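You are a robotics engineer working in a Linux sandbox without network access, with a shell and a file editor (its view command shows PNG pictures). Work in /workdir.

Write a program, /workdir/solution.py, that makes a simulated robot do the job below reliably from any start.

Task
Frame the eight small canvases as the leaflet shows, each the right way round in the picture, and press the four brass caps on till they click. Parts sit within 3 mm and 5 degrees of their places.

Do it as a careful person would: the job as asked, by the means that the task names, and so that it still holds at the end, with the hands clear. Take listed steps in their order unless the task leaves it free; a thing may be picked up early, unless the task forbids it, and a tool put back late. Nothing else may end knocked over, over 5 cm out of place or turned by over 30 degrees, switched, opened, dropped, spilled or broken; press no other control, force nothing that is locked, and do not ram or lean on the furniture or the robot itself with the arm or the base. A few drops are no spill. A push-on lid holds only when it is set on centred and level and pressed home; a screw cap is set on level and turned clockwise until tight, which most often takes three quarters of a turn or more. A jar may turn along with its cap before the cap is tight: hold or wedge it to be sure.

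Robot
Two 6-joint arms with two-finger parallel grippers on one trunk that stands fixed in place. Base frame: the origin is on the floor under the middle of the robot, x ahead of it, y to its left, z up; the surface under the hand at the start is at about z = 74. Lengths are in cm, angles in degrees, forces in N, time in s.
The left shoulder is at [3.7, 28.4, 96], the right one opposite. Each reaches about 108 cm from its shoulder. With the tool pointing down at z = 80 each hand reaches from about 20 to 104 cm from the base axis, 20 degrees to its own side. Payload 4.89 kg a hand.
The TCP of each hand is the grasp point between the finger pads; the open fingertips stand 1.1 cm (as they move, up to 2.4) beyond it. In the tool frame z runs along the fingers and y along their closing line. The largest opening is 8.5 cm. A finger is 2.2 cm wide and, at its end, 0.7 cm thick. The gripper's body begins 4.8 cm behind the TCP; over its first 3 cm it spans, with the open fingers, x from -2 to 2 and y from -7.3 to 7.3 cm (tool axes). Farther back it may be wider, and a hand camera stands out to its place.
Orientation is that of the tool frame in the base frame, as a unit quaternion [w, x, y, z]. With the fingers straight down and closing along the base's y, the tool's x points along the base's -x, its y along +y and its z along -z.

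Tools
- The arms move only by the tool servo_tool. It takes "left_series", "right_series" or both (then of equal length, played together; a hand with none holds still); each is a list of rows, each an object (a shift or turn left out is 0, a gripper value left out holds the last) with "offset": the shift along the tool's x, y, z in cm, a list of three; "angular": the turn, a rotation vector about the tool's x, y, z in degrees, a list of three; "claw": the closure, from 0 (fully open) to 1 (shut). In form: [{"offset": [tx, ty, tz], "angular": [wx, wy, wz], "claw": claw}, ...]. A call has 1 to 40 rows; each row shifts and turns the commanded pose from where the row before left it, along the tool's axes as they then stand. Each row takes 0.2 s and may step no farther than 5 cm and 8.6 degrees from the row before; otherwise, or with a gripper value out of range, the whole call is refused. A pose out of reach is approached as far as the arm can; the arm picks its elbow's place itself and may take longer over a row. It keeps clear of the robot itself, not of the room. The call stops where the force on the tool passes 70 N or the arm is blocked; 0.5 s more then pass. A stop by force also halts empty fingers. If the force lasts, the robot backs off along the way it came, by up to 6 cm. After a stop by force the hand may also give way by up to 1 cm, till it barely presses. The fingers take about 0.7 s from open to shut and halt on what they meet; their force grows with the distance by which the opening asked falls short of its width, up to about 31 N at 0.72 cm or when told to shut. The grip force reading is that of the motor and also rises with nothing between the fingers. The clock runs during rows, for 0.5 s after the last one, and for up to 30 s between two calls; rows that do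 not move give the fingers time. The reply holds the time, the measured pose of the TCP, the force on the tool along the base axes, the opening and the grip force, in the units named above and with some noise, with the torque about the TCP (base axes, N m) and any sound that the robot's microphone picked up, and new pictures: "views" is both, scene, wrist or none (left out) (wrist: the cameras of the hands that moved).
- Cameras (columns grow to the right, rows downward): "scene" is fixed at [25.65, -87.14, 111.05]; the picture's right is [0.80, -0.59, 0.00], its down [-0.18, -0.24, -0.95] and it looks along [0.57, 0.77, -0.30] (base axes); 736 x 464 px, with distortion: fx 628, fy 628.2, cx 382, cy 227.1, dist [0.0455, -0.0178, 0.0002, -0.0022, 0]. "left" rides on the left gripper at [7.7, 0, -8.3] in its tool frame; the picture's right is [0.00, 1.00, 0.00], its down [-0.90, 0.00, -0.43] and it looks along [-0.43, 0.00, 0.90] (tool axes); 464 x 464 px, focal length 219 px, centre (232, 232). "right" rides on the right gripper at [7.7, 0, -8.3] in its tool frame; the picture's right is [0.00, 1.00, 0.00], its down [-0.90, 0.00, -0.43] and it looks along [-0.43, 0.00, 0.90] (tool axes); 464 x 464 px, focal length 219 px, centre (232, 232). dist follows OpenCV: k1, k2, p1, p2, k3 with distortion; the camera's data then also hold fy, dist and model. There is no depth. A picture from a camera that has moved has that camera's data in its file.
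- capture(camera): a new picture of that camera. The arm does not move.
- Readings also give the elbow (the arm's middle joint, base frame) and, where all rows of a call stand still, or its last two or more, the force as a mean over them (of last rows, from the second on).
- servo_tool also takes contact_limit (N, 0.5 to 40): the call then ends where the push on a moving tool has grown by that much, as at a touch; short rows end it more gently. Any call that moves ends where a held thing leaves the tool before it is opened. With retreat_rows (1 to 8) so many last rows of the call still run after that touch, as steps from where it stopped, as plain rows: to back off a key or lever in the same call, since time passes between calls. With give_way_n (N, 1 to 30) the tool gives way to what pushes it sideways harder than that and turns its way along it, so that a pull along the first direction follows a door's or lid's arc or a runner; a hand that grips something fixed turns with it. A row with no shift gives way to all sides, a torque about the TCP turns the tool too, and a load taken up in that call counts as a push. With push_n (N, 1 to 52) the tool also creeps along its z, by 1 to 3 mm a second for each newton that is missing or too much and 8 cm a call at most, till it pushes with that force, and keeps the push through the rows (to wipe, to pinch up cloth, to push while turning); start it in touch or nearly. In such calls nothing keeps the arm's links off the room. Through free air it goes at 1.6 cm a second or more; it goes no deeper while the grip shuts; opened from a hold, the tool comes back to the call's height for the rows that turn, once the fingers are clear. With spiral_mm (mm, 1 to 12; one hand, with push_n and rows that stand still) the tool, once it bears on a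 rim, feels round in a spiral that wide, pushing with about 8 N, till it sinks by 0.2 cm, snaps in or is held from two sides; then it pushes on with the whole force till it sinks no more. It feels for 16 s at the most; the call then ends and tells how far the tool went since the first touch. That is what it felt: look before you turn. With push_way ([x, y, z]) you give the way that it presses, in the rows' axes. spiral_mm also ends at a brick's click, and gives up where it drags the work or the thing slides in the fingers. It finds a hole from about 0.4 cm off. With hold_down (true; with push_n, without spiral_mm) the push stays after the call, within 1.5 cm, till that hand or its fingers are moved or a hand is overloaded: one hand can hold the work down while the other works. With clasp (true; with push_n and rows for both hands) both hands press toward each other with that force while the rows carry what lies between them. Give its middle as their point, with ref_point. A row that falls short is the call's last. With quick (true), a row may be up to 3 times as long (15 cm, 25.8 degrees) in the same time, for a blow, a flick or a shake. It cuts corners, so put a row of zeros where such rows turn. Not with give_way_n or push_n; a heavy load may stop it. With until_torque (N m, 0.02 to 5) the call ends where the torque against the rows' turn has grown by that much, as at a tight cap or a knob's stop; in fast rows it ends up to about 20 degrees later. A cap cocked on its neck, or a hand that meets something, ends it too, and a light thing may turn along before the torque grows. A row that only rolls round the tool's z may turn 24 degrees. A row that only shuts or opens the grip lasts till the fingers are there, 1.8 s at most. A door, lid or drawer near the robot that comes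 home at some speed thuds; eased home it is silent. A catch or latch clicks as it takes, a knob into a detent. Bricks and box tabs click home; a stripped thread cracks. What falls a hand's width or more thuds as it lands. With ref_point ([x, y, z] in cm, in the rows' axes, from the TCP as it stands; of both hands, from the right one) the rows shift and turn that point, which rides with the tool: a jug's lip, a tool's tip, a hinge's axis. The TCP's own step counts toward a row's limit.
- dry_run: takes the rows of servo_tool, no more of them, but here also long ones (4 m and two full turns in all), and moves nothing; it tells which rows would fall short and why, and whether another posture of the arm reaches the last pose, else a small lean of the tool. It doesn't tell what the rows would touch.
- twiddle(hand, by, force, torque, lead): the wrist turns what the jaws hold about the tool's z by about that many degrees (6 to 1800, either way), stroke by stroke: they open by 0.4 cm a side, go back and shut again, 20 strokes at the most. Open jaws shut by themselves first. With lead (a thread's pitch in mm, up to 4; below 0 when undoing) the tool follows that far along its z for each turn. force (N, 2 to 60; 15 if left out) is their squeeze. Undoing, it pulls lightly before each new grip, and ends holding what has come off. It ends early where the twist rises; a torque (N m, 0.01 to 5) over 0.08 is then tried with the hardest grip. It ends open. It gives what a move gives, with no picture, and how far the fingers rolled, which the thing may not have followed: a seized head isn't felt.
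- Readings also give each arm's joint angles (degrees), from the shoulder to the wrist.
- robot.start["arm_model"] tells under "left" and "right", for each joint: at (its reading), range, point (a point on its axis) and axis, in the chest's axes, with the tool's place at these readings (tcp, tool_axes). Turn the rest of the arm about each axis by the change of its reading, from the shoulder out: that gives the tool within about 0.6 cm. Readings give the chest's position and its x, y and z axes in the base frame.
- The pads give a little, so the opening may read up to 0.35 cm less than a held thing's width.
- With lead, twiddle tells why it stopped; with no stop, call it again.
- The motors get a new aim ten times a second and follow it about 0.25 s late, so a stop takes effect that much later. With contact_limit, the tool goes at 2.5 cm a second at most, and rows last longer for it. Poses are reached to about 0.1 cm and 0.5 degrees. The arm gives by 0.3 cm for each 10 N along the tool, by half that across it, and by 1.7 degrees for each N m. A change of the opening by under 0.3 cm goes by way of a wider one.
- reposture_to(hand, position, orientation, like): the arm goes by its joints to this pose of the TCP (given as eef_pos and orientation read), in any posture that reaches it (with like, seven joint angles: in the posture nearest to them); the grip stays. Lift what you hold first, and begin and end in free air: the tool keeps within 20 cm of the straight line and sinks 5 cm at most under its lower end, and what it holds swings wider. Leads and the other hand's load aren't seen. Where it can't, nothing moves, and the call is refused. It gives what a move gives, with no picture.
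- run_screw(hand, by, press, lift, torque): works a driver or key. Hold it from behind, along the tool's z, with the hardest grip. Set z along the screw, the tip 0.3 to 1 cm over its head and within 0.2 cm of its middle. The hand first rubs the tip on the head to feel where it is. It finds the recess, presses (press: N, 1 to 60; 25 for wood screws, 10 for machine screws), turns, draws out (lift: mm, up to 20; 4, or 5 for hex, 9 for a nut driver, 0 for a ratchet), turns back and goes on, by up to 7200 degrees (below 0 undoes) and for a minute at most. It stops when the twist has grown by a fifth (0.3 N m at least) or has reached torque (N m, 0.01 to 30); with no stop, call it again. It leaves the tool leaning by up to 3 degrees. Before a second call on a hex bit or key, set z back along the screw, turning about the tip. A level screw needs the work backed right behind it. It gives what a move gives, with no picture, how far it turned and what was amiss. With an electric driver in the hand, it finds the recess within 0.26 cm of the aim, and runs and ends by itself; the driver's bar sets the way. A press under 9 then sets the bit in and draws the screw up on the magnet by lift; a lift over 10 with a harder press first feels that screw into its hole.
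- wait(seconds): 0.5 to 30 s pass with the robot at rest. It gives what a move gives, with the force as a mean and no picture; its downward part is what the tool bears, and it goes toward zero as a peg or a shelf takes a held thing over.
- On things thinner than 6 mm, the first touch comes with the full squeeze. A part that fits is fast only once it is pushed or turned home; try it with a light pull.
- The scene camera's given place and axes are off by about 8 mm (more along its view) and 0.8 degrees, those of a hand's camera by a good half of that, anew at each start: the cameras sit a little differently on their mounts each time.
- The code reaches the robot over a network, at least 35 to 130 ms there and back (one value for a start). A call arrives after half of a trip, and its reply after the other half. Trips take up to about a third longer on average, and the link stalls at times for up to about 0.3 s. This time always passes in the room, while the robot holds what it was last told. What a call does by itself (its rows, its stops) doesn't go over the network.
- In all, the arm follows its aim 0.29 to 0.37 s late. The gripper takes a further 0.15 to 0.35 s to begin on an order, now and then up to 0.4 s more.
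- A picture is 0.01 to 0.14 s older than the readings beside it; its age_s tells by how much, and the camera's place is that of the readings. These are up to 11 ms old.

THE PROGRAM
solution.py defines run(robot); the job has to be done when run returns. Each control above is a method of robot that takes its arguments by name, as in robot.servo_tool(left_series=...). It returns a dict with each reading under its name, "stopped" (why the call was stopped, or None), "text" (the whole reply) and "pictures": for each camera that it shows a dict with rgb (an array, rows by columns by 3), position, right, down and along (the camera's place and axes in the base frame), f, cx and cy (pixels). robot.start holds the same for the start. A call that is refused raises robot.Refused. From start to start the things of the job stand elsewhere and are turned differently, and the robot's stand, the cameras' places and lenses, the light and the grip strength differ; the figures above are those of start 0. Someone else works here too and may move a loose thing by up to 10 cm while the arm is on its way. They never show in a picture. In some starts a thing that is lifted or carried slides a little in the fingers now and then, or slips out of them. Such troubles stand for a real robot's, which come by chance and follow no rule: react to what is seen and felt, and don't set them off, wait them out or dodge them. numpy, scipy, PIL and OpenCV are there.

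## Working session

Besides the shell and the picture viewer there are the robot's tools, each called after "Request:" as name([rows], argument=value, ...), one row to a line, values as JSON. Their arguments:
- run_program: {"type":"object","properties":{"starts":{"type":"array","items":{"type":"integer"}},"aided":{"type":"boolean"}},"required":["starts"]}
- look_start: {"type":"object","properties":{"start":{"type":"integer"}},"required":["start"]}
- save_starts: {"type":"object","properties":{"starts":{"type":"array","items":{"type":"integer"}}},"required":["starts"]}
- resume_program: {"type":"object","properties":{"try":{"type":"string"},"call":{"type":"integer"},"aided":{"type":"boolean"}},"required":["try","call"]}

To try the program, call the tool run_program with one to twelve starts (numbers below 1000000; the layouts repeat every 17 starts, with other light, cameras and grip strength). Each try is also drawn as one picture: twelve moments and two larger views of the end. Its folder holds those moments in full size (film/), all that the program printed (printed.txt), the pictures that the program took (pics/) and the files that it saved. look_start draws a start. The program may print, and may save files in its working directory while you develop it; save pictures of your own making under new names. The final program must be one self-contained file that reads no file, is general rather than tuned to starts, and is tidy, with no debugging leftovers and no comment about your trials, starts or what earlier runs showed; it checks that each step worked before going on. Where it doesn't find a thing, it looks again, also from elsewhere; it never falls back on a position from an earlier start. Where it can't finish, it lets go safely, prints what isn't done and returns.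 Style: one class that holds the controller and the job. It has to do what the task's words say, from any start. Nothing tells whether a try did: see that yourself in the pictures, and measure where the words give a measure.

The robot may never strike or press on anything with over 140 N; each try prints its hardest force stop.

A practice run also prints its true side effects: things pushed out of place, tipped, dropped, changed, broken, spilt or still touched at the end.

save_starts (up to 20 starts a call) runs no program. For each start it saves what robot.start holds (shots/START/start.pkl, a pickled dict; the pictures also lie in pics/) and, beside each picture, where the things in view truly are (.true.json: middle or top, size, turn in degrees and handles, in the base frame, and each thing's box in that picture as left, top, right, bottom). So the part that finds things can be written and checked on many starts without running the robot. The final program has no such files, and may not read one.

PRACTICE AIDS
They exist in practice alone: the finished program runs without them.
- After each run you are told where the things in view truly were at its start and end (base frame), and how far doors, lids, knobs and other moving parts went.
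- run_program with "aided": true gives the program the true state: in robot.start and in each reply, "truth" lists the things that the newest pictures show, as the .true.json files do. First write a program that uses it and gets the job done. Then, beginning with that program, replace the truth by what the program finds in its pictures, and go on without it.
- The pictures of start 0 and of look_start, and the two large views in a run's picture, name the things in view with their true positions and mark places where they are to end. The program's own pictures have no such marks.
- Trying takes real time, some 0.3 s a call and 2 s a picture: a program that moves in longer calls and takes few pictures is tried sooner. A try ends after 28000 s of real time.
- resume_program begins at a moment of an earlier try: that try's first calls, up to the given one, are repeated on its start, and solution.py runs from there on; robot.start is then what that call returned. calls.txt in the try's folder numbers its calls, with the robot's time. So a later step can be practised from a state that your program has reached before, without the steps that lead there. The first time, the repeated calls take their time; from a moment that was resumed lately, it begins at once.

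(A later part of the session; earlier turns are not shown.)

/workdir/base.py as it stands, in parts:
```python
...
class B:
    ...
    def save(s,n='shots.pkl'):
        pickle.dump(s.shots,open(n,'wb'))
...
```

Request:
run_program(starts=[107,108,109,110,111,112,113,114,115,116,117,118])

```text
start 107: the program ran to its end; ended at 780 s after 389 calls; force stops 0; side effects: none; picture: runs/044_start107/film.png
truly, at the start (base frame, cm): backing board middle [84.5, -4.5, 76.2], turned -17.0 degrees; blue mini canvas middle [80.1, 51.5, 74.8], turned 46.0 degrees; yellow mini canvas middle [65.3, 21.8, 74.8], turned -99.0 degrees; orange mini canvas middle [90.9, 44.0, 74.8], turned 65.0 degrees; purple mini canvas middle [75.4, 18.0, 74.8], turned -92.0 degrees; teal mini canvas middle [99.0, 16.9, 74.8], turned -116.0 degrees; green mini canvas middle [68.4, 49.6, 74.8], turned 87.0 degrees; brown mini canvas middle [68.4, 31.8, 74.8], turned 73.0 degrees; red mini canvas middle [88.1, 25.4, 74.8], turned 17.0 degrees; long frame rail middle [84.6, -52.6, 75.2], turned -174.0 degrees; long frame rail middle [83.8, -26.7, 75.2], turned -5.0 degrees; short frame rail middle [81.7, -33.7, 75.2], turned -6.0 degrees; short frame rail middle [76.1, -43.7, 75.2], turned -1.0 degrees; corner cap middle [96.1, -38.9, 74.8], turned -122.0 degrees; corner cap middle [97.4, -34.6, 74.8], turned -68.0 degrees; corner cap middle [104.8, -32.7, 74.8], turned 104.0 degrees
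truly, at the end (base frame, cm): backing board middle [79.9, -10.5, 76.2], turned -1.0 degrees; blue mini canvas middle [70.3, -6.0, 75.9], turned -1.0 degrees; yellow mini canvas middle [76.8, -6.1, 75.9], turned -1.0 degrees; orange mini canvas middle [83.2, -6.1, 75.9], turned -1.0 degrees; purple mini canvas middle [89.6, -6.1, 75.9], turned -1.0 degrees; teal mini canvas middle [70.2, -14.8, 75.9], turned -1.0 degrees; green mini canvas middle [76.7, -14.9, 75.9], turned -1.0 degrees; brown mini canvas middle [83.1, -15.0, 75.9], turned -1.0 degrees; red mini canvas middle [89.5, -15.0, 75.9], turned -1.0 degrees; long frame rail middle [79.7, -21.1, 76.3], turned 179.0 degrees; long frame rail middle [80.0, 0.1, 76.3], turned -1.0 degrees; short frame rail middle [94.4, -10.7, 76.3], turned 89.0 degrees; short frame rail middle [65.4, -10.3, 76.3], turned 89.0 degrees; corner cap middle [65.3, -20.9, 78.4], turned -112.0 degrees; corner cap middle [94.5, -0.1, 78.4], turned -51.0 degrees; corner cap middle [94.2, -21.2, 78.4], turned 113.0 degrees
red: it slipped out of the fingers
cap: it slipped out of the fingers
The picture is framed and all four caps clicked.

start 108: the program ran to its end; ended at 787 s after 394 calls; force stops 0; side effects: none; picture: runs/044_start108/film.png
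truly, at the start (base frame, cm): backing board middle [78.3, 0.6, 76.2], turned 93.0 degrees; blue mini canvas middle [92.9, 49.5, 74.8], turned 44.0 degrees; yellow mini canvas middle [69.0, 24.4, 74.8], turned 94.0 degrees; orange mini canvas middle [94.6, 31.6, 74.8], turned 132.0 degrees; purple mini canvas middle [79.5, 23.7, 74.8], turned 86.0 degrees; teal mini canvas middle [93.5, 22.2, 74.8], turned -82.0 degrees; green mini canvas middle [69.6, 47.0, 74.8], turned -140.0 degrees; brown mini canvas middle [73.4, 36.6, 74.8], turned 97.0 degrees; red mini canvas middle [82.3, 34.7, 74.8], turned -171.0 degrees; long frame rail middle [80.3, -21.0, 75.2], turned -2.0 degrees; long frame rail middle [85.8, -27.9, 75.2], turned 2.0 degrees; short frame rail middle [74.8, -33.0, 75.2], turned -2.0 degrees; short frame rail middle [78.4, -49.1, 75.2], turned 5.0 degrees; corner cap middle [85.6, -39.3, 74.8], turned -66.0 degrees; corner cap middle [101.6, -41.8, 74.8], turned -122.0 degrees; corner cap middle [89.4, -32.8, 74.8], turned -111.0 degrees
truly, at the end (base frame, cm): backing board middle [76.8, -1.1, 76.2], turned 91.0 degrees; blue mini canvas middle [81.0, 8.6, 75.9], turned -89.0 degrees; yellow mini canvas middle [81.2, 2.1, 75.9], turned -89.0 degrees; orange mini canvas middle [81.2, -4.3, 75.9], turned -89.0 degrees; purple mini canvas middle [81.4, -10.7, 75.9], turned -89.0 degrees; teal mini canvas middle [72.1, 8.5, 75.9], turned -89.0 degrees; green mini canvas middle [72.2, 1.9, 75.9], turned -89.0 degrees; brown mini canvas middle [72.3, -4.4, 75.9], turned -88.0 degrees; red mini canvas middle [72.4, -10.8, 75.9], turned -89.0 degrees; long frame rail middle [66.2, -1.3, 76.3], turned 91.0 degrees; long frame rail middle [87.4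, -0.9, 76.3], turned -89.0 degrees; short frame rail middle [76.9, -15.6, 76.3], turned 1.0 degrees; short frame rail middle [76.4, 13.4, 76.3], turned 1.0 degrees; corner cap middle [66.5, -15.8, 78.4], turned -50.0 degrees; corner cap middle [87.0, 13.5, 78.4], turned -115.0 degrees; corner cap middle [65.9, 13.1, 78.4], turned -71.0 degrees
orange: it slipped out of the fingers
long rail: it slipped out of the fingers
long rail: it slipped out of the fingers
cap: it slipped out of the fingers
The picture is framed and all four caps clicked.

start 109: the program ran to its end; ended at 671 s after 356 calls; force stops 0; side effects: none; picture: runs/044_start109/film.png
truly, at the start (base frame, cm): backing board middle [82.5, 12.1, 76.2], turned 174.0 degrees; blue mini canvas middle [83.7, 56.3, 74.8], turned 78.0 degrees; yellow mini canvas middle [66.7, 30.3, 74.8], turned 86.0 degrees; orange mini canvas middle [102.1, 41.9, 74.8], turned -116.0 degrees; purple mini canvas middle [81.2, 30.3, 74.8], turned 91.0 degrees; teal mini canvas middle [90.7, 31.5, 74.8], turned -89.0 degrees; green mini canvas middle [69.8, 49.9, 74.8], turned -96.0 degrees; brown mini canvas middle [69.7, 40.0, 74.8], turned 107.0 degrees; red mini canvas middle [81.2, 44.8, 74.8], turned 122.0 degrees; long frame rail middle [83.2, -12.1, 75.2], turned 1.0 degrees; long frame rail middle [80.0, -17.3, 75.2], turned 4.0 degrees; short frame rail middle [80.3, -23.6, 75.2], turned 2.0 degrees; short frame rail middle [79.1, -39.0, 75.2], turned -98.0 degrees; corner cap middle [99.3, -23.9, 74.8], turned -106.0 degrees; corner cap middle [93.1, -38.0, 74.8], turned 131.0 degrees; corner cap middle [94.6, -30.2, 74.8], turned -153.0 degrees
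truly, at the end (base frame, cm): backing board middle [76.9, 9.6, 76.2], turned 174.0 degrees; blue mini canvas middle [67.8, 15.1, 75.9], turned -6.0 degrees; yellow mini canvas middle [74.3, 14.3, 75.9], turned -6.0 degrees; orange mini canvas middle [80.6, 13.6, 75.9], turned -6.0 degrees; purple mini canvas middle [87.0, 13.0, 75.9], turned -6.0 degrees; teal mini canvas middle [66.9, 6.2, 75.9], turned -6.0 degrees; green mini canvas middle [73.3, 5.6, 75.9], turned -6.0 degrees; brown mini canvas middle [79.7, 4.8, 75.9], turned -6.0 degrees; red mini canvas middle [86.1, 4.1, 75.9], turned -6.0 degrees; long frame rail middle [75.7, -0.9, 76.3], turned -6.0 degrees; long frame rail middle [78.0, 20.2, 76.3], turned -6.0 degrees; short frame rail middle [62.5, 11.1, 76.3], turned 84.0 degrees; short frame rail middle [91.4, 8.0, 76.3], turned -96.0 degrees; corner cap middle [63.7, 21.7, 78.4], turned -72.0 degrees; corner cap middle [61.4, 0.7, 78.4], turned 165.0 degrees; corner cap middle [90.1, -2.5, 78.4], turned 170.0 degrees
The picture is framed and all four caps clicked.

start 110: the program ran to its end; ended at 657 s after 331 calls; force stops 0; side effects: none; picture: runs/044_start110/film.png
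truly, at the start (base frame, cm): backing board middle [83.3, -2.3, 76.2], turned -94.0 degrees; blue mini canvas middle [81.6, 41.6, 74.8], turned 75.0 degrees; yellow mini canvas middle [69.8, 22.5, 74.8], turned 86.0 degrees; orange mini canvas middle [94.2, 31.4, 74.8], turned -55.0 degrees; purple mini canvas middle [80.7, 18.5, 74.8], turned 90.0 degrees; teal mini canvas middle [97.3, 18.8, 74.8], turned -93.0 degrees; green mini canvas middle [71.3, 39.6, 74.8], turned -9.0 degrees; brown mini canvas middle [67.1, 29.6, 74.8], turned 91.0 degrees; red mini canvas middle [80.4, 30.5, 74.8], turned 150.0 degrees; long frame rail middle [82.0, -21.5, 75.2], turned 1.0 degrees; long frame rail middle [81.1, -27.0, 75.2], turned 0.0 degrees; short frame rail middle [78.1, -34.0, 75.2], turned 7.0 degrees; short frame rail middle [86.1, -50.2, 75.2], turned 8.0 degrees; corner cap middle [99.7, -25.8, 74.8], turned -89.0 degrees; corner cap middle [96.3, -36.8, 74.8], turned 0.0 degrees; corner cap middle [107.2, -36.1, 74.8], turned -180.0 degrees
truly, at the end (base frame, cm): backing board middle [76.1, -2.8, 76.2], turned -90.0 degrees; blue mini canvas middle [80.7, 6.9, 75.9], turned -90.0 degrees; yellow mini canvas middle [80.6, 0.4, 75.9], turned -90.0 degrees; orange mini canvas middle [80.6, -6.0, 75.9], turned -90.0 degrees; purple mini canvas middle [80.6, -12.4, 75.9], turned -91.0 degrees; teal mini canvas middle [71.8, 6.9, 75.9], turned -90.0 degrees; green mini canvas middle [71.7, 0.4, 75.9], turned -90.0 degrees; brown mini canvas middle [71.7, -5.9, 75.9], turned -90.0 degrees; red mini canvas middle [71.6, -12.3, 75.9], turned -90.0 degrees; long frame rail middle [86.7, -2.8, 76.3], turned 90.0 degrees; long frame rail middle [65.5, -2.7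, 76.3], turned 90.0 degrees; short frame rail middle [76.0, -17.3, 76.3], turned 0.0 degrees; short frame rail middle [76.2, 11.8, 76.3], turned 0.0 degrees; corner cap middle [86.6, -17.3, 78.4], turned -85.0 degrees; corner cap middle [65.7, 11.8, 78.4], turned 50.0 degrees; corner cap middle [86.8, 11.6, 78.4], turned -135.0 degrees
The picture is framed and all four caps clicked.

start 111: the program ran to its end; ended at 681 s after 352 calls; force stops 0; side effects: none; picture: runs/044_start111/film.png
truly, at the start (base frame, cm): backing board middle [79.8, 13.5, 76.2], turned -88.0 degrees; blue mini canvas middle [93.8, 57.6, 74.8], turned 46.0 degrees; yellow mini canvas middle [69.6, 35.6, 74.8], turned -73.0 degrees; orange mini canvas middle [96.9, 45.7, 74.8], turned 100.0 degrees; purple mini canvas middle [79.4, 37.2, 74.8], turned -5.0 degrees; teal mini canvas middle [95.5, 35.3, 74.8], turned -82.0 degrees; green mini canvas middle [75.0, 68.4, 74.8], turned 31.0 degrees; brown mini canvas middle [69.8, 49.3, 74.8], turned 78.0 degrees; red mini canvas middle [81.3, 49.9, 74.8], turned -59.0 degrees; long frame rail middle [81.1, -6.8, 75.2], turned 1.0 degrees; long frame rail middle [86.9, -11.2, 75.2], turned 0.0 degrees; short frame rail middle [74.7, -16.3, 75.2], turned -3.0 degrees; short frame rail middle [74.2, -34.1, 75.2], turned -83.0 degrees; corner cap middle [89.8, -18.7, 74.8], turned -64.0 degrees; corner cap middle [85.8, -28.3, 74.8], turned 14.0 degrees; corner cap middle [105.3, -9.9, 74.8], turned -158.0 degrees
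truly, at the end (base frame, cm): backing board middle [75.9, 13.0, 76.2], turned -88.0 degrees; blue mini canvas middle [80.2, 22.7, 75.9], turned -88.0 degrees; yellow mini canvas middle [80.3, 16.3, 75.9], turned -88.0 degrees; orange mini canvas middle [80.4, 9.9, 75.9], turned -88.0 degrees; purple mini canvas middle [80.6, 3.6, 75.9], turned -88.0 degrees; teal mini canvas middle [71.3, 22.5, 75.9], turned -88.0 degrees; green mini canvas middle [71.4, 16.0, 75.9], turned -88.0 degrees; brown mini canvas middle [71.6, 9.6, 75.9], turned -88.0 degrees; red mini canvas middle [71.7, 3.2, 75.9], turned -88.0 degrees; long frame rail middle [65.3, 12.7, 76.3], turned 92.0 degrees; long frame rail middle [86.6, 13.4, 76.3], turned -88.0 degrees; short frame rail middle [75.5, 27.5, 76.3], turned 2.0 degrees; short frame rail middle [76.3, -1.5, 76.3], turned 2.0 degrees; corner cap middle [65.8, -1.7, 78.4], turned -50.0 degrees; corner cap middle [86.9, -1.2, 78.4], turned 32.0 degrees; corner cap middle [86.1, 27.7, 78.4], turned -64.0 degrees
The picture is framed and all four caps clicked.

start 112: the program ran to its end; ended at 728 s after 383 calls; force stops 0; side effects: none; picture: runs/044_start112/film.png
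truly, at the start (base frame, cm): backing board middle [84.7, 8.7, 76.2], turned 100.0 degrees; blue mini canvas middle [87.0, 56.1, 74.8], turned -146.0 degrees; yellow mini canvas middle [65.6, 30.9, 74.8], turned 172.0 degrees; orange mini canvas middle [95.3, 41.5, 74.8], turned 5.0 degrees; purple mini canvas middle [82.1, 32.5, 74.8], turned 168.0 degrees; teal mini canvas middle [95.6, 31.6, 74.8], turned -106.0 degrees; green mini canvas middle [74.6, 58.1, 74.8], turned -18.0 degrees; brown mini canvas middle [72.0, 45.6, 74.8], turned -3.0 degrees; red mini canvas middle [85.5, 43.7, 74.8], turned -96.0 degrees; long frame rail middle [90.2, -12.5, 75.2], turned 1.0 degrees; long frame rail middle [78.9, -17.8, 75.2], turned -5.0 degrees; short frame rail middle [106.1, -33.9, 75.2], turned 82.0 degrees; short frame rail middle [80.4, -32.4, 75.2], turned 135.0 degrees; corner cap middle [96.9, -21.6, 74.8], turned -98.0 degrees; corner cap middle [96.2, -40.1, 74.8], turned 97.0 degrees; corner cap middle [100.8, -20.7, 74.8], turned -160.0 degrees
truly, at the end (base frame, cm): backing board middle [77.2, -13.2, 76.2], turned 95.0 degrees; blue mini canvas middle [80.8, -3.2, 75.9], turned -85.0 degrees; yellow mini canvas middle [81.3, -9.6, 75.9], turned -85.0 degrees; orange mini canvas middle [81.8, -16.0, 75.9], turned -85.0 degrees; purple mini canvas middle [82.5, -22.4, 75.9], turned -85.0 degrees; teal mini canvas middle [72.1, -4.0, 75.9], turned -85.0 degrees; green mini canvas middle [72.6, -10.3, 75.9], turned -85.0 degrees; brown mini canvas middle [73.1, -16.7, 75.9], turned -87.0 degrees; red mini canvas middle [73.6, -23.1, 75.9], turned -85.0 degrees; long frame rail middle [66.7, -14.0, 76.3], turned 95.0 degrees; long frame rail middle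 [87.7, -12.3, 76.3], turned -85.0 degrees; short frame rail middle [76.0, 1.2, 76.3], turned 4.0 degrees; short frame rail middle [78.4, -27.5, 76.3], turned -175.0 degrees; corner cap middle [67.9, -28.5, 78.4], turned -118.0 degrees
cap: it slipped out of the fingers
The picture is framed and all four caps clicked.

start 113: the program ran to its end; ended at 742 s after 378 calls; force stops 0; side effects: none; picture: runs/044_start113/film.png
truly, at the start (base frame, cm): backing board middle [83.8, 7.0, 76.2], turned -88.0 degrees; blue mini canvas middle [89.3, 50.1, 74.8], turned -34.0 degrees; yellow mini canvas middle [70.1, 29.1, 74.8], turned 95.0 degrees; orange mini canvas middle [91.1, 38.2, 74.8], turned -54.0 degrees; purple mini canvas middle [81.8, 28.3, 74.8], turned 98.0 degrees; teal mini canvas middle [94.6, 28.8, 74.8], turned -107.0 degrees; green mini canvas middle [75.4, 46.3, 74.8], turned -77.0 degrees; brown mini canvas middle [67.1, 36.5, 74.8], turned 88.0 degrees; red mini canvas middle [79.3, 37.4, 74.8], turned -71.0 degrees; long frame rail middle [84.7, -15.5, 75.2], turned 5.0 degrees; long frame rail middle [80.6, -21.3, 75.2], turned -4.0 degrees; short frame rail middle [102.6, -40.9, 75.2], turned 3.0 degrees; short frame rail middle [78.0, -45.6, 75.2], turned -19.0 degrees; corner cap middle [104.2, -24.6, 74.8], turned -81.0 degrees; corner cap middle [83.3, -27.8, 74.8], turned -11.0 degrees; corner cap middle [89.9, -29.9, 74.8], turned -59.0 degrees
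truly, at the end (base frame, cm): backing board middle [75.9, 4.8, 76.2], turned -87.0 degrees; blue mini canvas middle [79.8, 14.6, 75.9], turned -87.0 degrees; yellow mini canvas middle [80.2, 8.2, 75.9], turned -87.0 degrees; orange mini canvas middle [80.6, 1.8, 75.9], turned -87.0 degrees; purple mini canvas middle [80.9, -4.6, 75.9], turned -87.0 degrees; teal mini canvas middle [71.0, 14.1, 75.9], turned -87.0 degrees; green mini canvas middle [71.3, 7.7, 75.9], turned -87.0 degrees; brown mini canvas middle [71.7, 1.3, 75.9], turned -87.0 degrees; red mini canvas middle [72.0, -5.0, 75.9], turned -87.0 degrees; long frame rail middle [65.3, 4.3, 76.3], turned 93.0 degrees; long frame rail middle [86.5, 5.4, 76.3], turned 93.0 degrees; short frame rail middle [76.7, -9.7, 76.3], turned 3.0 degrees; short frame rail middle [75.1, 19.3, 76.3], turned 3.0 degrees; corner cap middle [87.2, -9.0, 78.4], turned -71.0 degrees; corner cap middle [66.1, -10.2, 78.4], turned 7.0 degrees; corner cap middle [64.6, 18.7, 78.4], turned -21.0 degrees
cap: it slipped out of the fingers
cap: it slipped out of the fingers
The picture is framed and all four caps clicked.

start 114: the program ran to its end; ended at 683 s after 342 calls; force stops 0; side effects: none; picture: runs/044_start114/film.png
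truly, at the start (base frame, cm): backing board middle [86.0, 3.3, 76.2], turned 95.0 degrees; blue mini canvas middle [77.2, 47.4, 74.8], turned -18.0 degrees; yellow mini canvas middle [68.9, 25.2, 74.8], turned 95.0 degrees; orange mini canvas middle [90.5, 43.0, 74.8], turned 82.0 degrees; purple mini canvas middle [79.4, 26.7, 74.8], turned -110.0 degrees; teal mini canvas middle [98.1, 25.8, 74.8], turned -77.0 degrees; green mini canvas middle [80.3, 61.4, 74.8], turned -25.0 degrees; brown mini canvas middle [67.2, 34.5, 74.8], turned 88.0 degrees; red mini canvas middle [78.4, 37.4, 74.8], turned -109.0 degrees; long frame rail middle [80.5, -16.8, 75.2], turned -3.0 degrees; long frame rail middle [78.6, -22.5, 75.2], turned -5.0 degrees; short frame rail middle [78.1, -29.4, 75.2], turned 3.0 degrees; short frame rail middle [73.8, -44.5, 75.2], turned 113.0 degrees; corner cap middle [98.1, -25.3, 74.8], turned 92.0 degrees; corner cap middle [103.2, -26.9, 74.8], turned -166.0 degrees; corner cap middle [97.8, -35.3, 74.8], turned 24.0 degrees
truly, at the end (base frame, cm): backing board middle [75.2, 2.7, 76.2], turned 92.0 degrees; blue mini canvas middle [79.4, 12.4, 75.9], turned -88.0 degrees; yellow mini canvas middle [79.6, 6.0, 75.9], turned -88.0 degrees; orange mini canvas middle [79.7, -0.4, 75.9], turned -88.0 degrees; purple mini canvas middle [79.9, -6.8, 75.9], turned -89.0 degrees; teal mini canvas middle [70.5, 12.2, 75.9], turned -88.0 degrees; green mini canvas middle [70.7, 5.7, 75.9], turned -88.0 degrees; brown mini canvas middle [70.9, -0.7, 75.9], turned -88.0 degrees; red mini canvas middle [71.0, -7.1, 75.9], turned -89.0 degrees; long frame rail middle [85.8, 2.9, 76.3], turned 92.0 degrees; long frame rail middle [64.6, 2.3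, 76.3], turned 92.0 degrees; short frame rail middle [74.8, 17.2, 76.3], turned 2.0 degrees; short frame rail middle [75.5, -11.8, 76.3], turned -178.0 degrees; corner cap middle [64.3, 16.8, 78.4], turned 124.0 degrees; corner cap middle [86.2, -11.5, 78.4], turned -156.0 degrees; corner cap middle [65.1, -12.1, 78.4], turned 44.0 degrees
orange: it slipped out of the fingers
cap: it slipped out of the fingers
The picture is framed and all four caps clicked.

start 115: the program ran to its end; ended at 726 s after 351 calls; force stops 0; side effects: none; picture: runs/044_start115/film.png
truly, at the start (base frame, cm): backing board middle [86.3, 7.4, 76.2], turned -93.0 degrees; blue mini canvas middle [82.6, 51.6, 74.8], turned -9.0 degrees; yellow mini canvas middle [68.9, 29.8, 74.8], turned -123.0 degrees; orange mini canvas middle [95.8, 42.2, 74.8], turned 99.0 degrees; purple mini canvas middle [82.5, 29.0, 74.8], turned 79.0 degrees; teal mini canvas middle [100.9, 29.7, 74.8], turned -63.0 degrees; green mini canvas middle [71.8, 51.5, 74.8], turned -160.0 degrees; brown mini canvas middle [69.5, 40.6, 74.8], turned -73.0 degrees; red mini canvas middle [81.8, 41.0, 74.8], turned -57.0 degrees; long frame rail middle [78.7, -13.4, 75.2], turned 0.0 degrees; long frame rail middle [81.4, -18.4, 75.2], turned -3.0 degrees; short frame rail middle [75.6, -26.5, 75.2], turned -13.0 degrees; short frame rail middle [72.3, -38.3, 75.2], turned -23.0 degrees; corner cap middle [92.0, -24.1, 74.8], turned -103.0 degrees; corner cap middle [89.8, -39.9, 74.8], turned -160.0 degrees; corner cap middle [94.1, -31.4, 74.8], turned 27.0 degrees
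truly, at the end (base frame, cm): backing board middle [75.6, 5.1, 76.2], turned -90.0 degrees; blue mini canvas middle [80.2, 14.8, 75.9], turned -90.0 degrees; yellow mini canvas middle [80.1, 8.3, 75.9], turned -90.0 degrees; orange mini canvas middle [80.1, 1.9, 75.9], turned -90.0 degrees; purple mini canvas middle [80.1, -4.5, 75.9], turned -90.0 degrees; teal mini canvas middle [71.2, 14.7, 75.9], turned -90.0 degrees; green mini canvas middle [71.2, 8.4, 75.9], turned -90.0 degrees; brown mini canvas middle [71.1, 2.0, 75.9], turned -90.0 degrees; red mini canvas middle [71.1, -4.5, 75.9], turned -90.0 degrees; long frame rail middle [86.2, 5.2, 76.3], turned -90.0 degrees; long frame rail middle [65.0, 5.1, 76.3], turned 90.0 degrees; short frame rail middle [75.5, -9.3, 76.3], turned 0.0 degrees; short frame rail middle [75.6, 19.7, 76.3], turned 0.0 degrees; corner cap middle [65.1, 19.6, 78.4], turned -68.0 degrees; corner cap middle [65.1, -9.3, 78.4], turned -133.0 degrees; corner cap middle [86.2, -9.3, 78.4], turned 43.0 degrees
yellow: it slipped out of the fingers
The picture is framed and all four caps clicked.

start 116: the program ran to its end; ended at 1097 s after 449 calls; force stops 0; side effects: none; picture: runs/044_start116/film.png
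truly, at the start (base frame, cm): backing board middle [82.5, -5.9, 76.2], turned -104.0 degrees; blue mini canvas middle [77.3, 41.7, 74.8], turned -14.0 degrees; yellow mini canvas middle [70.0, 16.5, 74.8], turned 86.0 degrees; orange mini canvas middle [97.2, 35.1, 74.8], turned 159.0 degrees; purple mini canvas middle [80.1, 18.1, 74.8], turned 95.0 degrees; teal mini canvas middle [92.4, 20.5, 74.8], turned -110.0 degrees; green mini canvas middle [67.3, 42.6, 74.8], turned 67.0 degrees; brown mini canvas middle [69.0, 28.6, 74.8], turned -155.0 degrees; red mini canvas middle [82.2, 30.1, 74.8], turned -62.0 degrees; long frame rail middle [87.0, -27.8, 75.2], turned 0.0 degrees; long frame rail middle [79.7, -31.8, 75.2], turned -1.0 degrees; short frame rail middle [75.4, -39.5, 75.2], turned 5.0 degrees; short frame rail middle [81.9, -51.3, 75.2], turned -168.0 degrees; corner cap middle [90.4, -37.7, 74.8], turned -86.0 degrees; corner cap middle [94.9, -41.2, 74.8], turned -88.0 degrees; corner cap middle [108.7, -35.2, 74.8], turned 122.0 degrees
truly, at the end (base frame, cm): backing board middle [76.5, -6.4, 76.2], turned -88.0 degrees; blue mini canvas middle [80.6, 3.3, 75.9], turned -88.0 degrees; yellow mini canvas middle [80.8, -3.1, 75.9], turned -88.0 degrees; orange mini canvas middle [81.0, -9.4, 75.9], turned -88.0 degrees; purple mini canvas middle [81.3, -15.9, 75.9], turned -88.0 degrees; teal mini canvas middle [71.8, 3.1, 75.9], turned -88.0 degrees; green mini canvas middle [72.0, -3.4, 75.9], turned -88.0 degrees; brown mini canvas middle [72.2, -9.8, 75.9], turned -88.0 degrees; red mini canvas middle [72.4, -16.2, 75.9], turned -88.0 degrees; long frame rail middle [87.1, -6.1, 76.3], turned 92.0 degrees; long frame rail middle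 [65.9, -6.8, 76.3], turned 92.0 degrees; short frame rail middle [77.0, -20.9, 76.3], turned 2.0 degrees; short frame rail middle [76.1, 8.1, 76.3], turned -178.0 degrees; corner cap middle [65.5, 7.6, 78.4], turned -41.0 degrees; corner cap middle [66.5, -21.2, 78.4], turned -72.0 degrees; corner cap middle [86.6, 8.4, 78.4], turned -172.0 degrees
yellow: it slipped out of the fingers
green: it slipped out of the fingers
short rail: it slipped out of the fingers
short rail: it is nowhere to be seen
The picture is framed and all four caps clicked.

start 117: the program ran to its end; ended at 712 s after 357 calls; force stops 0; side effects: none; picture: runs/044_start117/film.png
truly, at the start (base frame, cm): backing board middle [81.0, -5.0, 76.2], turned -90.0 degrees; blue mini canvas middle [83.8, 48.2, 74.8], turned 173.0 degrees; yellow mini canvas middle [71.7, 17.1, 74.8], turned 116.0 degrees; orange mini canvas middle [94.4, 30.1, 74.8], turned -154.0 degrees; purple mini canvas middle [85.8, 21.1, 74.8], turned 84.0 degrees; teal mini canvas middle [98.9, 7.5, 74.8], turned 37.0 degrees; green mini canvas middle [71.6, 42.3, 74.8], turned 131.0 degrees; brown mini canvas middle [70.9, 25.6, 74.8], turned 98.0 degrees; red mini canvas middle [81.8, 30.7, 74.8], turned -91.0 degrees; long frame rail middle [88.2, -24.8, 75.2], turned 3.0 degrees; long frame rail middle [79.5, -32.0, 75.2], turned 8.0 degrees; short frame rail middle [75.1, -38.7, 75.2], turned -5.0 degrees; short frame rail middle [75.7, -44.4, 75.2], turned 6.0 degrees; corner cap middle [96.5, -41.8, 74.8], turned 29.0 degrees; corner cap middle [90.0, -52.6, 74.8], turned 142.0 degrees; corner cap middle [102.7, -33.8, 74.8], turned 122.0 degrees
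truly, at the end (base frame, cm): backing board middle [77.0, -5.9, 76.2], turned -90.0 degrees; blue mini canvas middle [81.4, 3.8, 75.9], turned -90.0 degrees; yellow mini canvas middle [81.5, -2.7, 75.9], turned -90.0 degrees; orange mini canvas middle [81.4, -9.1, 75.9], turned -90.0 degrees; purple mini canvas middle [81.6, -15.5, 75.9], turned -90.0 degrees; teal mini canvas middle [72.5, 3.7, 75.9], turned -90.0 degrees; green mini canvas middle [72.6, -2.7, 75.9], turned -90.0 degrees; brown mini canvas middle [72.7, -9.1, 75.9], turned -90.0 degrees; red mini canvas middle [72.6, -15.5, 75.9], turned -90.0 degrees; long frame rail middle [87.7, -5.9, 76.3], turned 90.0 degrees; long frame rail middle [66.4, -6.0, 76.3], turned 90.0 degrees; short frame rail middle [76.9, 8.6, 76.3], turned 0.0 degrees; short frame rail middle [77.0, -20.4, 76.3], turned 0.0 degrees; corner cap middle [66.5, -20.4, 78.4], turned 64.0 degrees; corner cap middle [87.6, -20.3, 78.4], turned 167.0 degrees; corner cap middle [66.4, 8.5, 78.4], turned 157.0 degrees
The picture is framed and all four caps clicked.

start 118: the program ran to its end; ended at 760 s after 371 calls; force stops 0; side effects: none; picture: runs/044_start118/film.png
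truly, at the start (base frame, cm): backing board middle [80.5, 1.7, 76.2], turned -168.0 degrees; blue mini canvas middle [96.3, 50.3, 74.8], turned 57.0 degrees; yellow mini canvas middle [66.3, 23.0, 74.8], turned -4.0 degrees; orange mini canvas middle [96.2, 37.1, 74.8], turned 101.0 degrees; purple mini canvas middle [76.7, 25.9, 74.8], turned 64.0 degrees; teal mini canvas middle [92.8, 26.4, 74.8], turned -155.0 degrees; green mini canvas middle [81.0, 45.2, 74.8], turned 70.0 degrees; brown mini canvas middle [70.2, 41.7, 74.8], turned -61.0 degrees; red mini canvas middle [82.0, 34.9, 74.8], turned -85.0 degrees; long frame rail middle [83.9, -18.2, 75.2], turned -179.0 degrees; long frame rail middle [82.0, -22.5, 75.2], turned -1.0 degrees; short frame rail middle [76.6, -27.0, 75.2], turned 2.0 degrees; short frame rail middle [81.6, -45.5, 75.2], turned -54.0 degrees; corner cap middle [96.2, -30.5, 74.8], turned -97.0 degrees; corner cap middle [94.3, -46.2, 74.8], turned -66.0 degrees; corner cap middle [101.3, -26.1, 74.8], turned -119.0 degrees
truly, at the end (base frame, cm): backing board middle [80.0, -13.5, 76.2], turned 179.0 degrees; blue mini canvas middle [89.5, -18.0, 75.9], turned 179.0 degrees; yellow mini canvas middle [83.0, -17.9, 75.9], turned 179.0 degrees; orange mini canvas middle [76.6, -17.8, 75.9], turned 179.0 degrees; purple mini canvas middle [70.2, -17.7, 75.9], turned 179.0 degrees; teal mini canvas middle [89.6, -9.1, 75.9], turned 179.0 degrees; green mini canvas middle [83.2, -9.0, 75.9], turned 179.0 degrees; brown mini canvas middle [76.9, -9.0, 75.9], turned 179.0 degrees; red mini canvas middle [70.5, -8.8, 75.9], turned 179.0 degrees; long frame rail middle [80.1, -2.9, 76.3], turned 179.0 degrees; long frame rail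 middle [79.7, -24.0, 76.3], turned -1.0 degrees; short frame rail middle [65.5, -13.1, 76.3], turned 89.0 degrees; short frame rail middle [94.4, -13.8, 76.3], turned 89.0 degrees; corner cap middle [65.7, -2.7, 78.4], turned -74.0 degrees; corner cap middle [94.2, -24.3, 78.4], turned -15.0 degrees; corner cap middle [65.3, -23.8, 78.4], turned -66.0 degrees
The picture is framed and all four caps clicked.
```

```bash
cd /workdir; cat dev/chk.py; python dev/chk.py <<'E'
107:79.9 -10.5 -1;70.3 -6.0 -1;76.8 -6.1 -1;83.2 -6.1 -1;89.6 -6.1 -1;70.2 -14.8 -1;76.7 -14.9 -1;83.1 -15.0 -1;89.5 -15.0 -1;79.7 -21.1 179;80.0 0.1 -1;94.4 -10.7 89;65.4 -10.3 89;65.3 -20.9;94.5 -0.1;94.2 -21.2
108:76.8 -1.1 91;81.0 8.6 -89;81.2 2.1 -89;81.2 -4.3 -89;81.4 -10.7 -89;72.1 8.5 -89;72.2 1.9 -89;72.3 -4.4 -88;72.4 -10.8 -89;66.2 -1.3 91;87.4 -0.9 -89;76.9 -15.6 1;76.4 13.4 1;66.5 -15.8;87.0 13.5;65.9 13.1
109:76.9 9.6 174;67.8 15.1 -6;74.3 14.3 -6;80.6 13.6 -6;87.0 13.0 -6;66.9 6.2 -6;73.3 5.6 -6;79.7 4.8 -6;86.1 4.1 -6;75.7 -0.9 -6;78.0 20.2 -6;62.5 11.1 84;91.4 8.0 -96;63.7 21.7;61.4 0.7;90.1 -2.5
110:76.1 -2.8 -90;80.7 6.9 -90;80.6 0.4 -90;80.6 -6.0 -90;80.6 -12.4 -91;71.8 6.9 -90;71.7 0.4 -90;71.7 -5.9 -90;71.6 -12.3 -90;86.7 -2.8 90;65.5 -2.7 90;76.0 -17.3 0;76.2 11.8 0;86.6 -17.3;65.7 11.8;86.8 11.6
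111:75.9 13.0 -88;80.2 22.7 -88;80.3 16.3 -88;80.4 9.9 -88;80.6 3.6 -88;71.3 22.5 -88;71.4 16.0 -88;71.6 9.6 -88;71.7 3.2 -88;65.3 12.7 92;86.6 13.4 -88;75.5 27.5 2;76.3 -1.5 2;65.8 -1.7;86.9 -1.2;86.1 27.7
112:77.2 -13.2 95;80.8 -3.2 -85;81.3 -9.6 -85;81.8 -16.0 -85;82.5 -22.4 -85;72.1 -4.0 -85;72.6 -10.3 -85;73.1 -16.7 -87;73.6 -23.1 -85;66.7 -14.0 95;87.7 -12.3 -85;76.0 1.2 4;78.4 -27.5 -175;67.9 -28.5
113:75.9 4.8 -87;79.8 14.6 -87;80.2 8.2 -87;80.6 1.8 -87;80.9 -4.6 -87;71.0 14.1 -87;71.3 7.7 -87;71.7 1.3 -87;72.0 -5.0 -87;65.3 4.3 93;86.5 5.4 93;76.7 -9.7 3;75.1 19.3 3;87.2 -9.0;66.1 -10.2;64.6 18.7
114:75.2 2.7 92;79.4 12.4 -88;79.6 6.0 -88;79.7 -0.4 -88;79.9 -6.8 -89;70.5 12.2 -88;70.7 5.7 -88;70.9 -0.7 -88;71.0 -7.1 -89;85.8 2.9 92;64.6 2.3 92;74.8 17.2 2;75.5 -11.8 -178;64.3 16.8;86.2 -11.5;65.1 -12.1
115:75.6 5.1 -90;80.2 14.8 -90;80.1 8.3 -90;80.1 1.9 -90;80.1 -4.5 -90;71.2 14.7 -90;71.2 8.4 -90;71.1 2.0 -90;71.1 -4.5 -90;86.2 5.2 -90;65.0 5.1 90;75.5 -9.3 0;75.6 19.7 0;65.1 19.6;65.1 -9.3;86.2 -9.3
116:76.5 -6.4 -88;80.6 3.3 -88;80.8 -3.1 -88;81.0 -9.4 -88;81.3 -15.9 -88;71.8 3.1 -88;72.0 -3.4 -88;72.2 -9.8 -88;72.4 -16.2 -88;87.1 -6.1 92;65.9 -6.8 92;77.0 -20.9 2;76.1 8.1 -178;65.5 7.6;66.5 -21.2;86.6 8.4
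117:77.0 -5.9 -90;81.4 3.8 -90;81.5 -2.7 -90;81.4 -9.1 -90;81.6 -15.5 -90;72.5 3.7 -90;72.6 -2.7 -90;72.7 -9.1 -90;72.6 -15.5 -90;87.7 -5.9 90;66.4 -6.0 90;76.9 8.6 0;77.0 -20.4 0;66.5 -20.4;87.6 -20.3;66.4 8.5
118:80.0 -13.5 179;89.5 -18.0 179;83.0 -17.9 179;76.6 -17.8 179;70.2 -17.7 179;89.6 -9.1 179;83.2 -9.0 179;76.9 -9.0 179;70.5 -8.8 179;80.1 -2.9 179;79.7 -24.0 -1;65.5 -13.1 89;94.4 -13.8 89;65.7 -2.7;94.2 -24.3;65.3 -23.8
E
python dev/ends2.py 044; cat dev/ends2.py; ls runs/044_start112 runs/044_start112/film; ls runs/044_start112/pics | tail -6
```

```text
import sys, numpy as np
SL=[(x,y) for y in (4.45,-4.45) for x in (-9.6,-3.2,3.2,9.6)]
def check(name, s):
    v=[list(map(float,p.split())) for p in s.split(';')]
    b=v[0]; can=v[1:9]; rails=v[9:13]; caps=v[13:]
    best=None
    for d in np.arange(-0.5,0.51,0.05):
        yaw=b[2]+d
        if abs((can[0][2]-yaw+180)%360-180)>90: yaw+=180
        c,si=np.cos(np.radians(yaw)),np.sin(np.radians(yaw))
        loc=lambda p:np.array([c*(p[0]-b[0])+si*(p[1]-b[1]),-si*(p[0]-b[0])+c*(p[1]-b[1])])
        e=[np.linalg.norm(loc(p)-q) for p,q in zip(can,SL)]
        a=[abs((p[2]-yaw+180)%360-180) for p in can]
        e+=[np.linalg.norm(abs(loc(p))-q) for p,q in zip(rails,[(0,10.55)]*2+[(14.45,0)]*2)]
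        a+=[abs((p[2]-yaw-o+90)%180-90) for p,o in zip(rails,(0,0,90,90))]
        e+=[np.linalg.norm(abs(loc(p))-(14.45,10.55)) for p in caps]
        if best is None or sum(np.square(e))<best[0]: best=(sum(np.square(e)),max(e),max(a))
    print(name,'max offset %.1f mm, max turn %.1f deg'%(best[1]*10,best[2]))
for line in sys.stdin:
    if line.strip(): check(*line.split(':'))
107 max offset 1.0 mm, max turn 0.4 deg
108 max offset 1.9 mm, max turn 0.9 deg
109 max offset 1.4 mm, max turn 0.2 deg
110 max offset 1.6 mm, max turn 0.6 deg
111 max offset 1.9 mm, max turn 0.5 deg
112 max offset 1.3 mm, max turn 1.8 deg
113 max offset 1.0 mm, max turn 0.1 deg
114 max offset 1.2 mm, max turn 0.6 deg
115 max offset 1.7 mm, max turn 0.1 deg
116 max offset 1.0 mm, max turn 0.1 deg
117 max offset 1.6 mm, max turn 0.2 deg
118 max offset 1.6 mm, max turn 0.1 deg
import sys, glob, numpy as np
from PIL import Image, ImageDraw
run=sys.argv[1]
ds=sorted(glob.glob(f'/workdir/runs/{run}_start*'), key=lambda d:int(d.split('start')[-1]))
W,H=480,300
sheet=Image.new('RGB',(W*3,H*((len(ds)+2)//3)))
for i,d in enumerate(ds):
    film=np.array(Image.open(d+'/film.png').convert('RGB'))[600:1000,:640].astype(int)
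    m=(film[...,0]>235)&(film[...,1]<40)&(film[...,2]>235)
    ys,xs=np.nonzero(m)
    cx,cy=(xs.min()+xs.max())/2,(ys.min()+ys.max())/2
    w=max((xs.max()-xs.min())*0.58,(ys.max()-ys.min())*0.58*W/H)
    im=Image.open(sorted(glob.glob(d+'/film/*.png'))[-1]).convert('RGB').crop((int(cx-w),int(cy-w*H/W),int(cx+w),int(cy+w*H/W))).resize((W,H),Image.LANCZOS)
    ImageDraw.Draw(im).text((4,4),d.split('_')[-1],fill=(255,0,0))
    sheet.paste(im,(i%3*W,i//3*H))
sheet.save(f'/workdir/v/ends2_{run}.png')
runs/044_start112:
calls.txt
film
film.png
pics
printed.txt
solution.py

runs/044_start112/film:
00_0s.png
01_23s.png
02_62s.png
03_112s.png
04_143s.png
05_178s.png
06_248s.png
07_310s.png
08_384s.png
09_478s.png
10_654s.png
11_728s.png
416_right.json
416_right.png
422_right.json
422_right.png
429_right.json
429_right.pngTraceback (most recent call last):
  File "/workdir/dev/ends2.py", line 11, in <module>
    cx,cy=(xs.min()+xs.max())/2,(ys.min()+ys.max())/2
           ~~~~~~^^
    return umr_minimum(a, axis, None, out, keepdims, initial, where)
ValueError: zero-size array to reduction operation minimum which has no identity
```

View /workdir/v/ends2_044.png

```text
The path /workdir/v/ends2_044.png does not exist. Please provide a valid path.
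```

View /workdir/runs/044_start112/film.png

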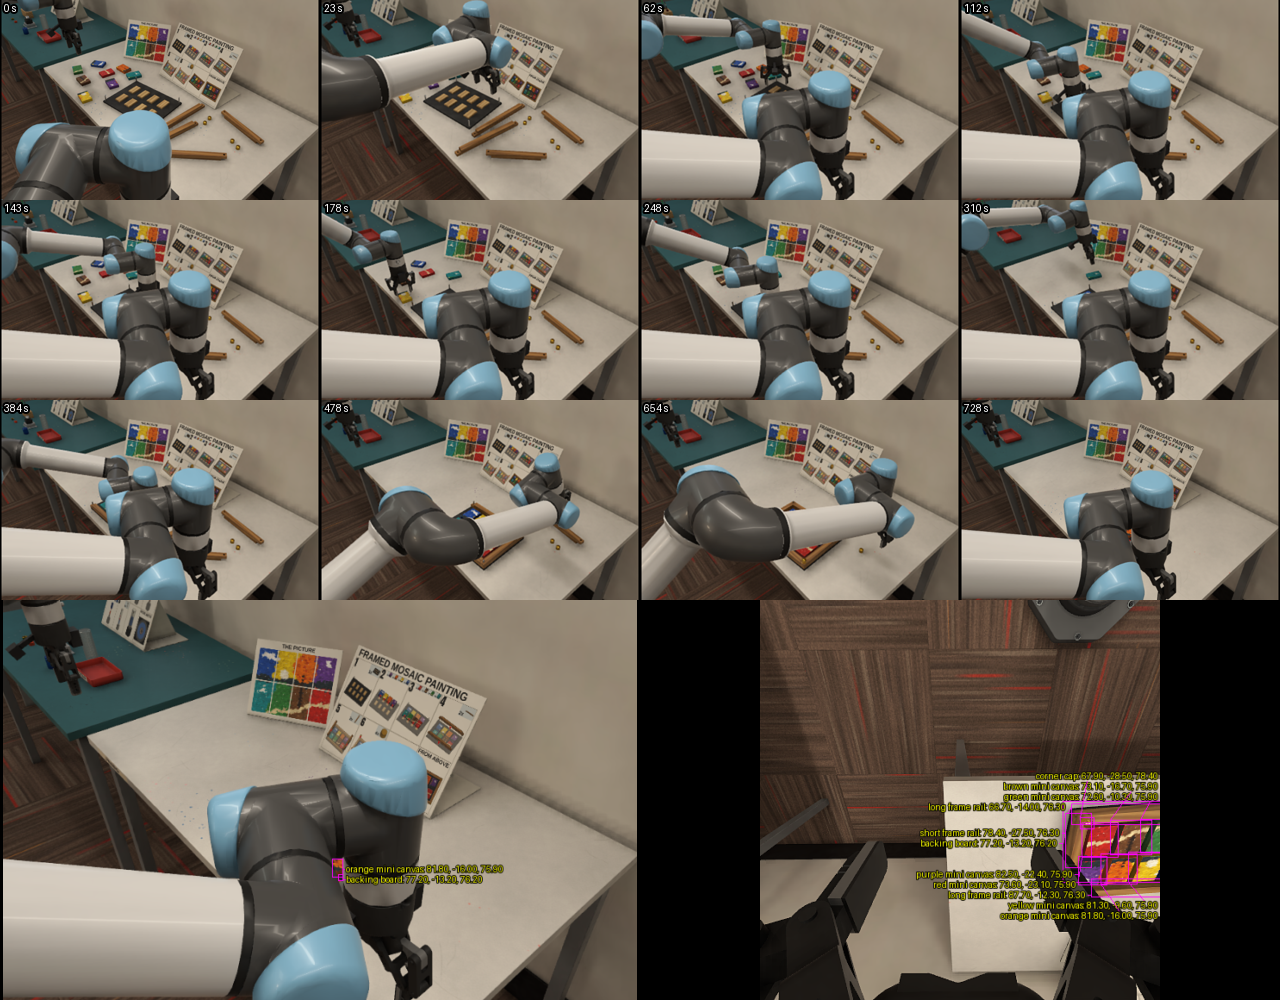

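```bash
cd /workdir; python - <<'E'
import re
s=open('dev/ends2.py').read()
s=s.replace("    ys,xs=np.nonzero(m)\n","    ys,xs=np.nonzero(m)\n    if len(xs)<400: print('hidden',d); xs,ys=np.array([100,540]),np.array([100,380])\n")
open('dev/ends2.py','w').write(s)
E
python dev/ends2.py 044; python - <<'E'
import glob
from PIL import Image, ImageDraw
f=sorted(glob.glob('/workdir/runs/044_start112/pics/*.png'))[-12:]
S=Image.new('RGB',(4*400,3*400))
for i,x in enumerate(f):
    im=Image.open(x).convert('RGB').resize((400,400)); ImageDraw.Draw(im).text((4,4),x[-14:],fill=(255,0,0)); S.paste(im,(i%4*400,i//4*400))
S.save('/workdir/v/last112.png')
E
for s in $(seq 107 118); do echo -n "$s:$(grep -ci click runs/044_start$s/calls.txt) "; done; tail -3 runs/044_start112/calls.txt | cut -c1-200
```

```text
hidden /workdir/runs/044_start107
hidden /workdir/runs/044_start108
hidden /workdir/runs/044_start109
hidden /workdir/runs/044_start110
hidden /workdir/runs/044_start111
hidden /workdir/runs/044_start112
hidden /workdir/runs/044_start113
hidden /workdir/runs/044_start114
hidden /workdir/runs/044_start115
hidden /workdir/runs/044_start116
hidden /workdir/runs/044_start117
hidden /workdir/runs/044_start118
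107:0 108:0 109:0 110:0 111:0 112:0 113:0 114:0 115:0 116:0 117:0 118:0 381 722.9 s servo_tool
382 724.6 s servo_tool
383 728.5 s servo_tool
```

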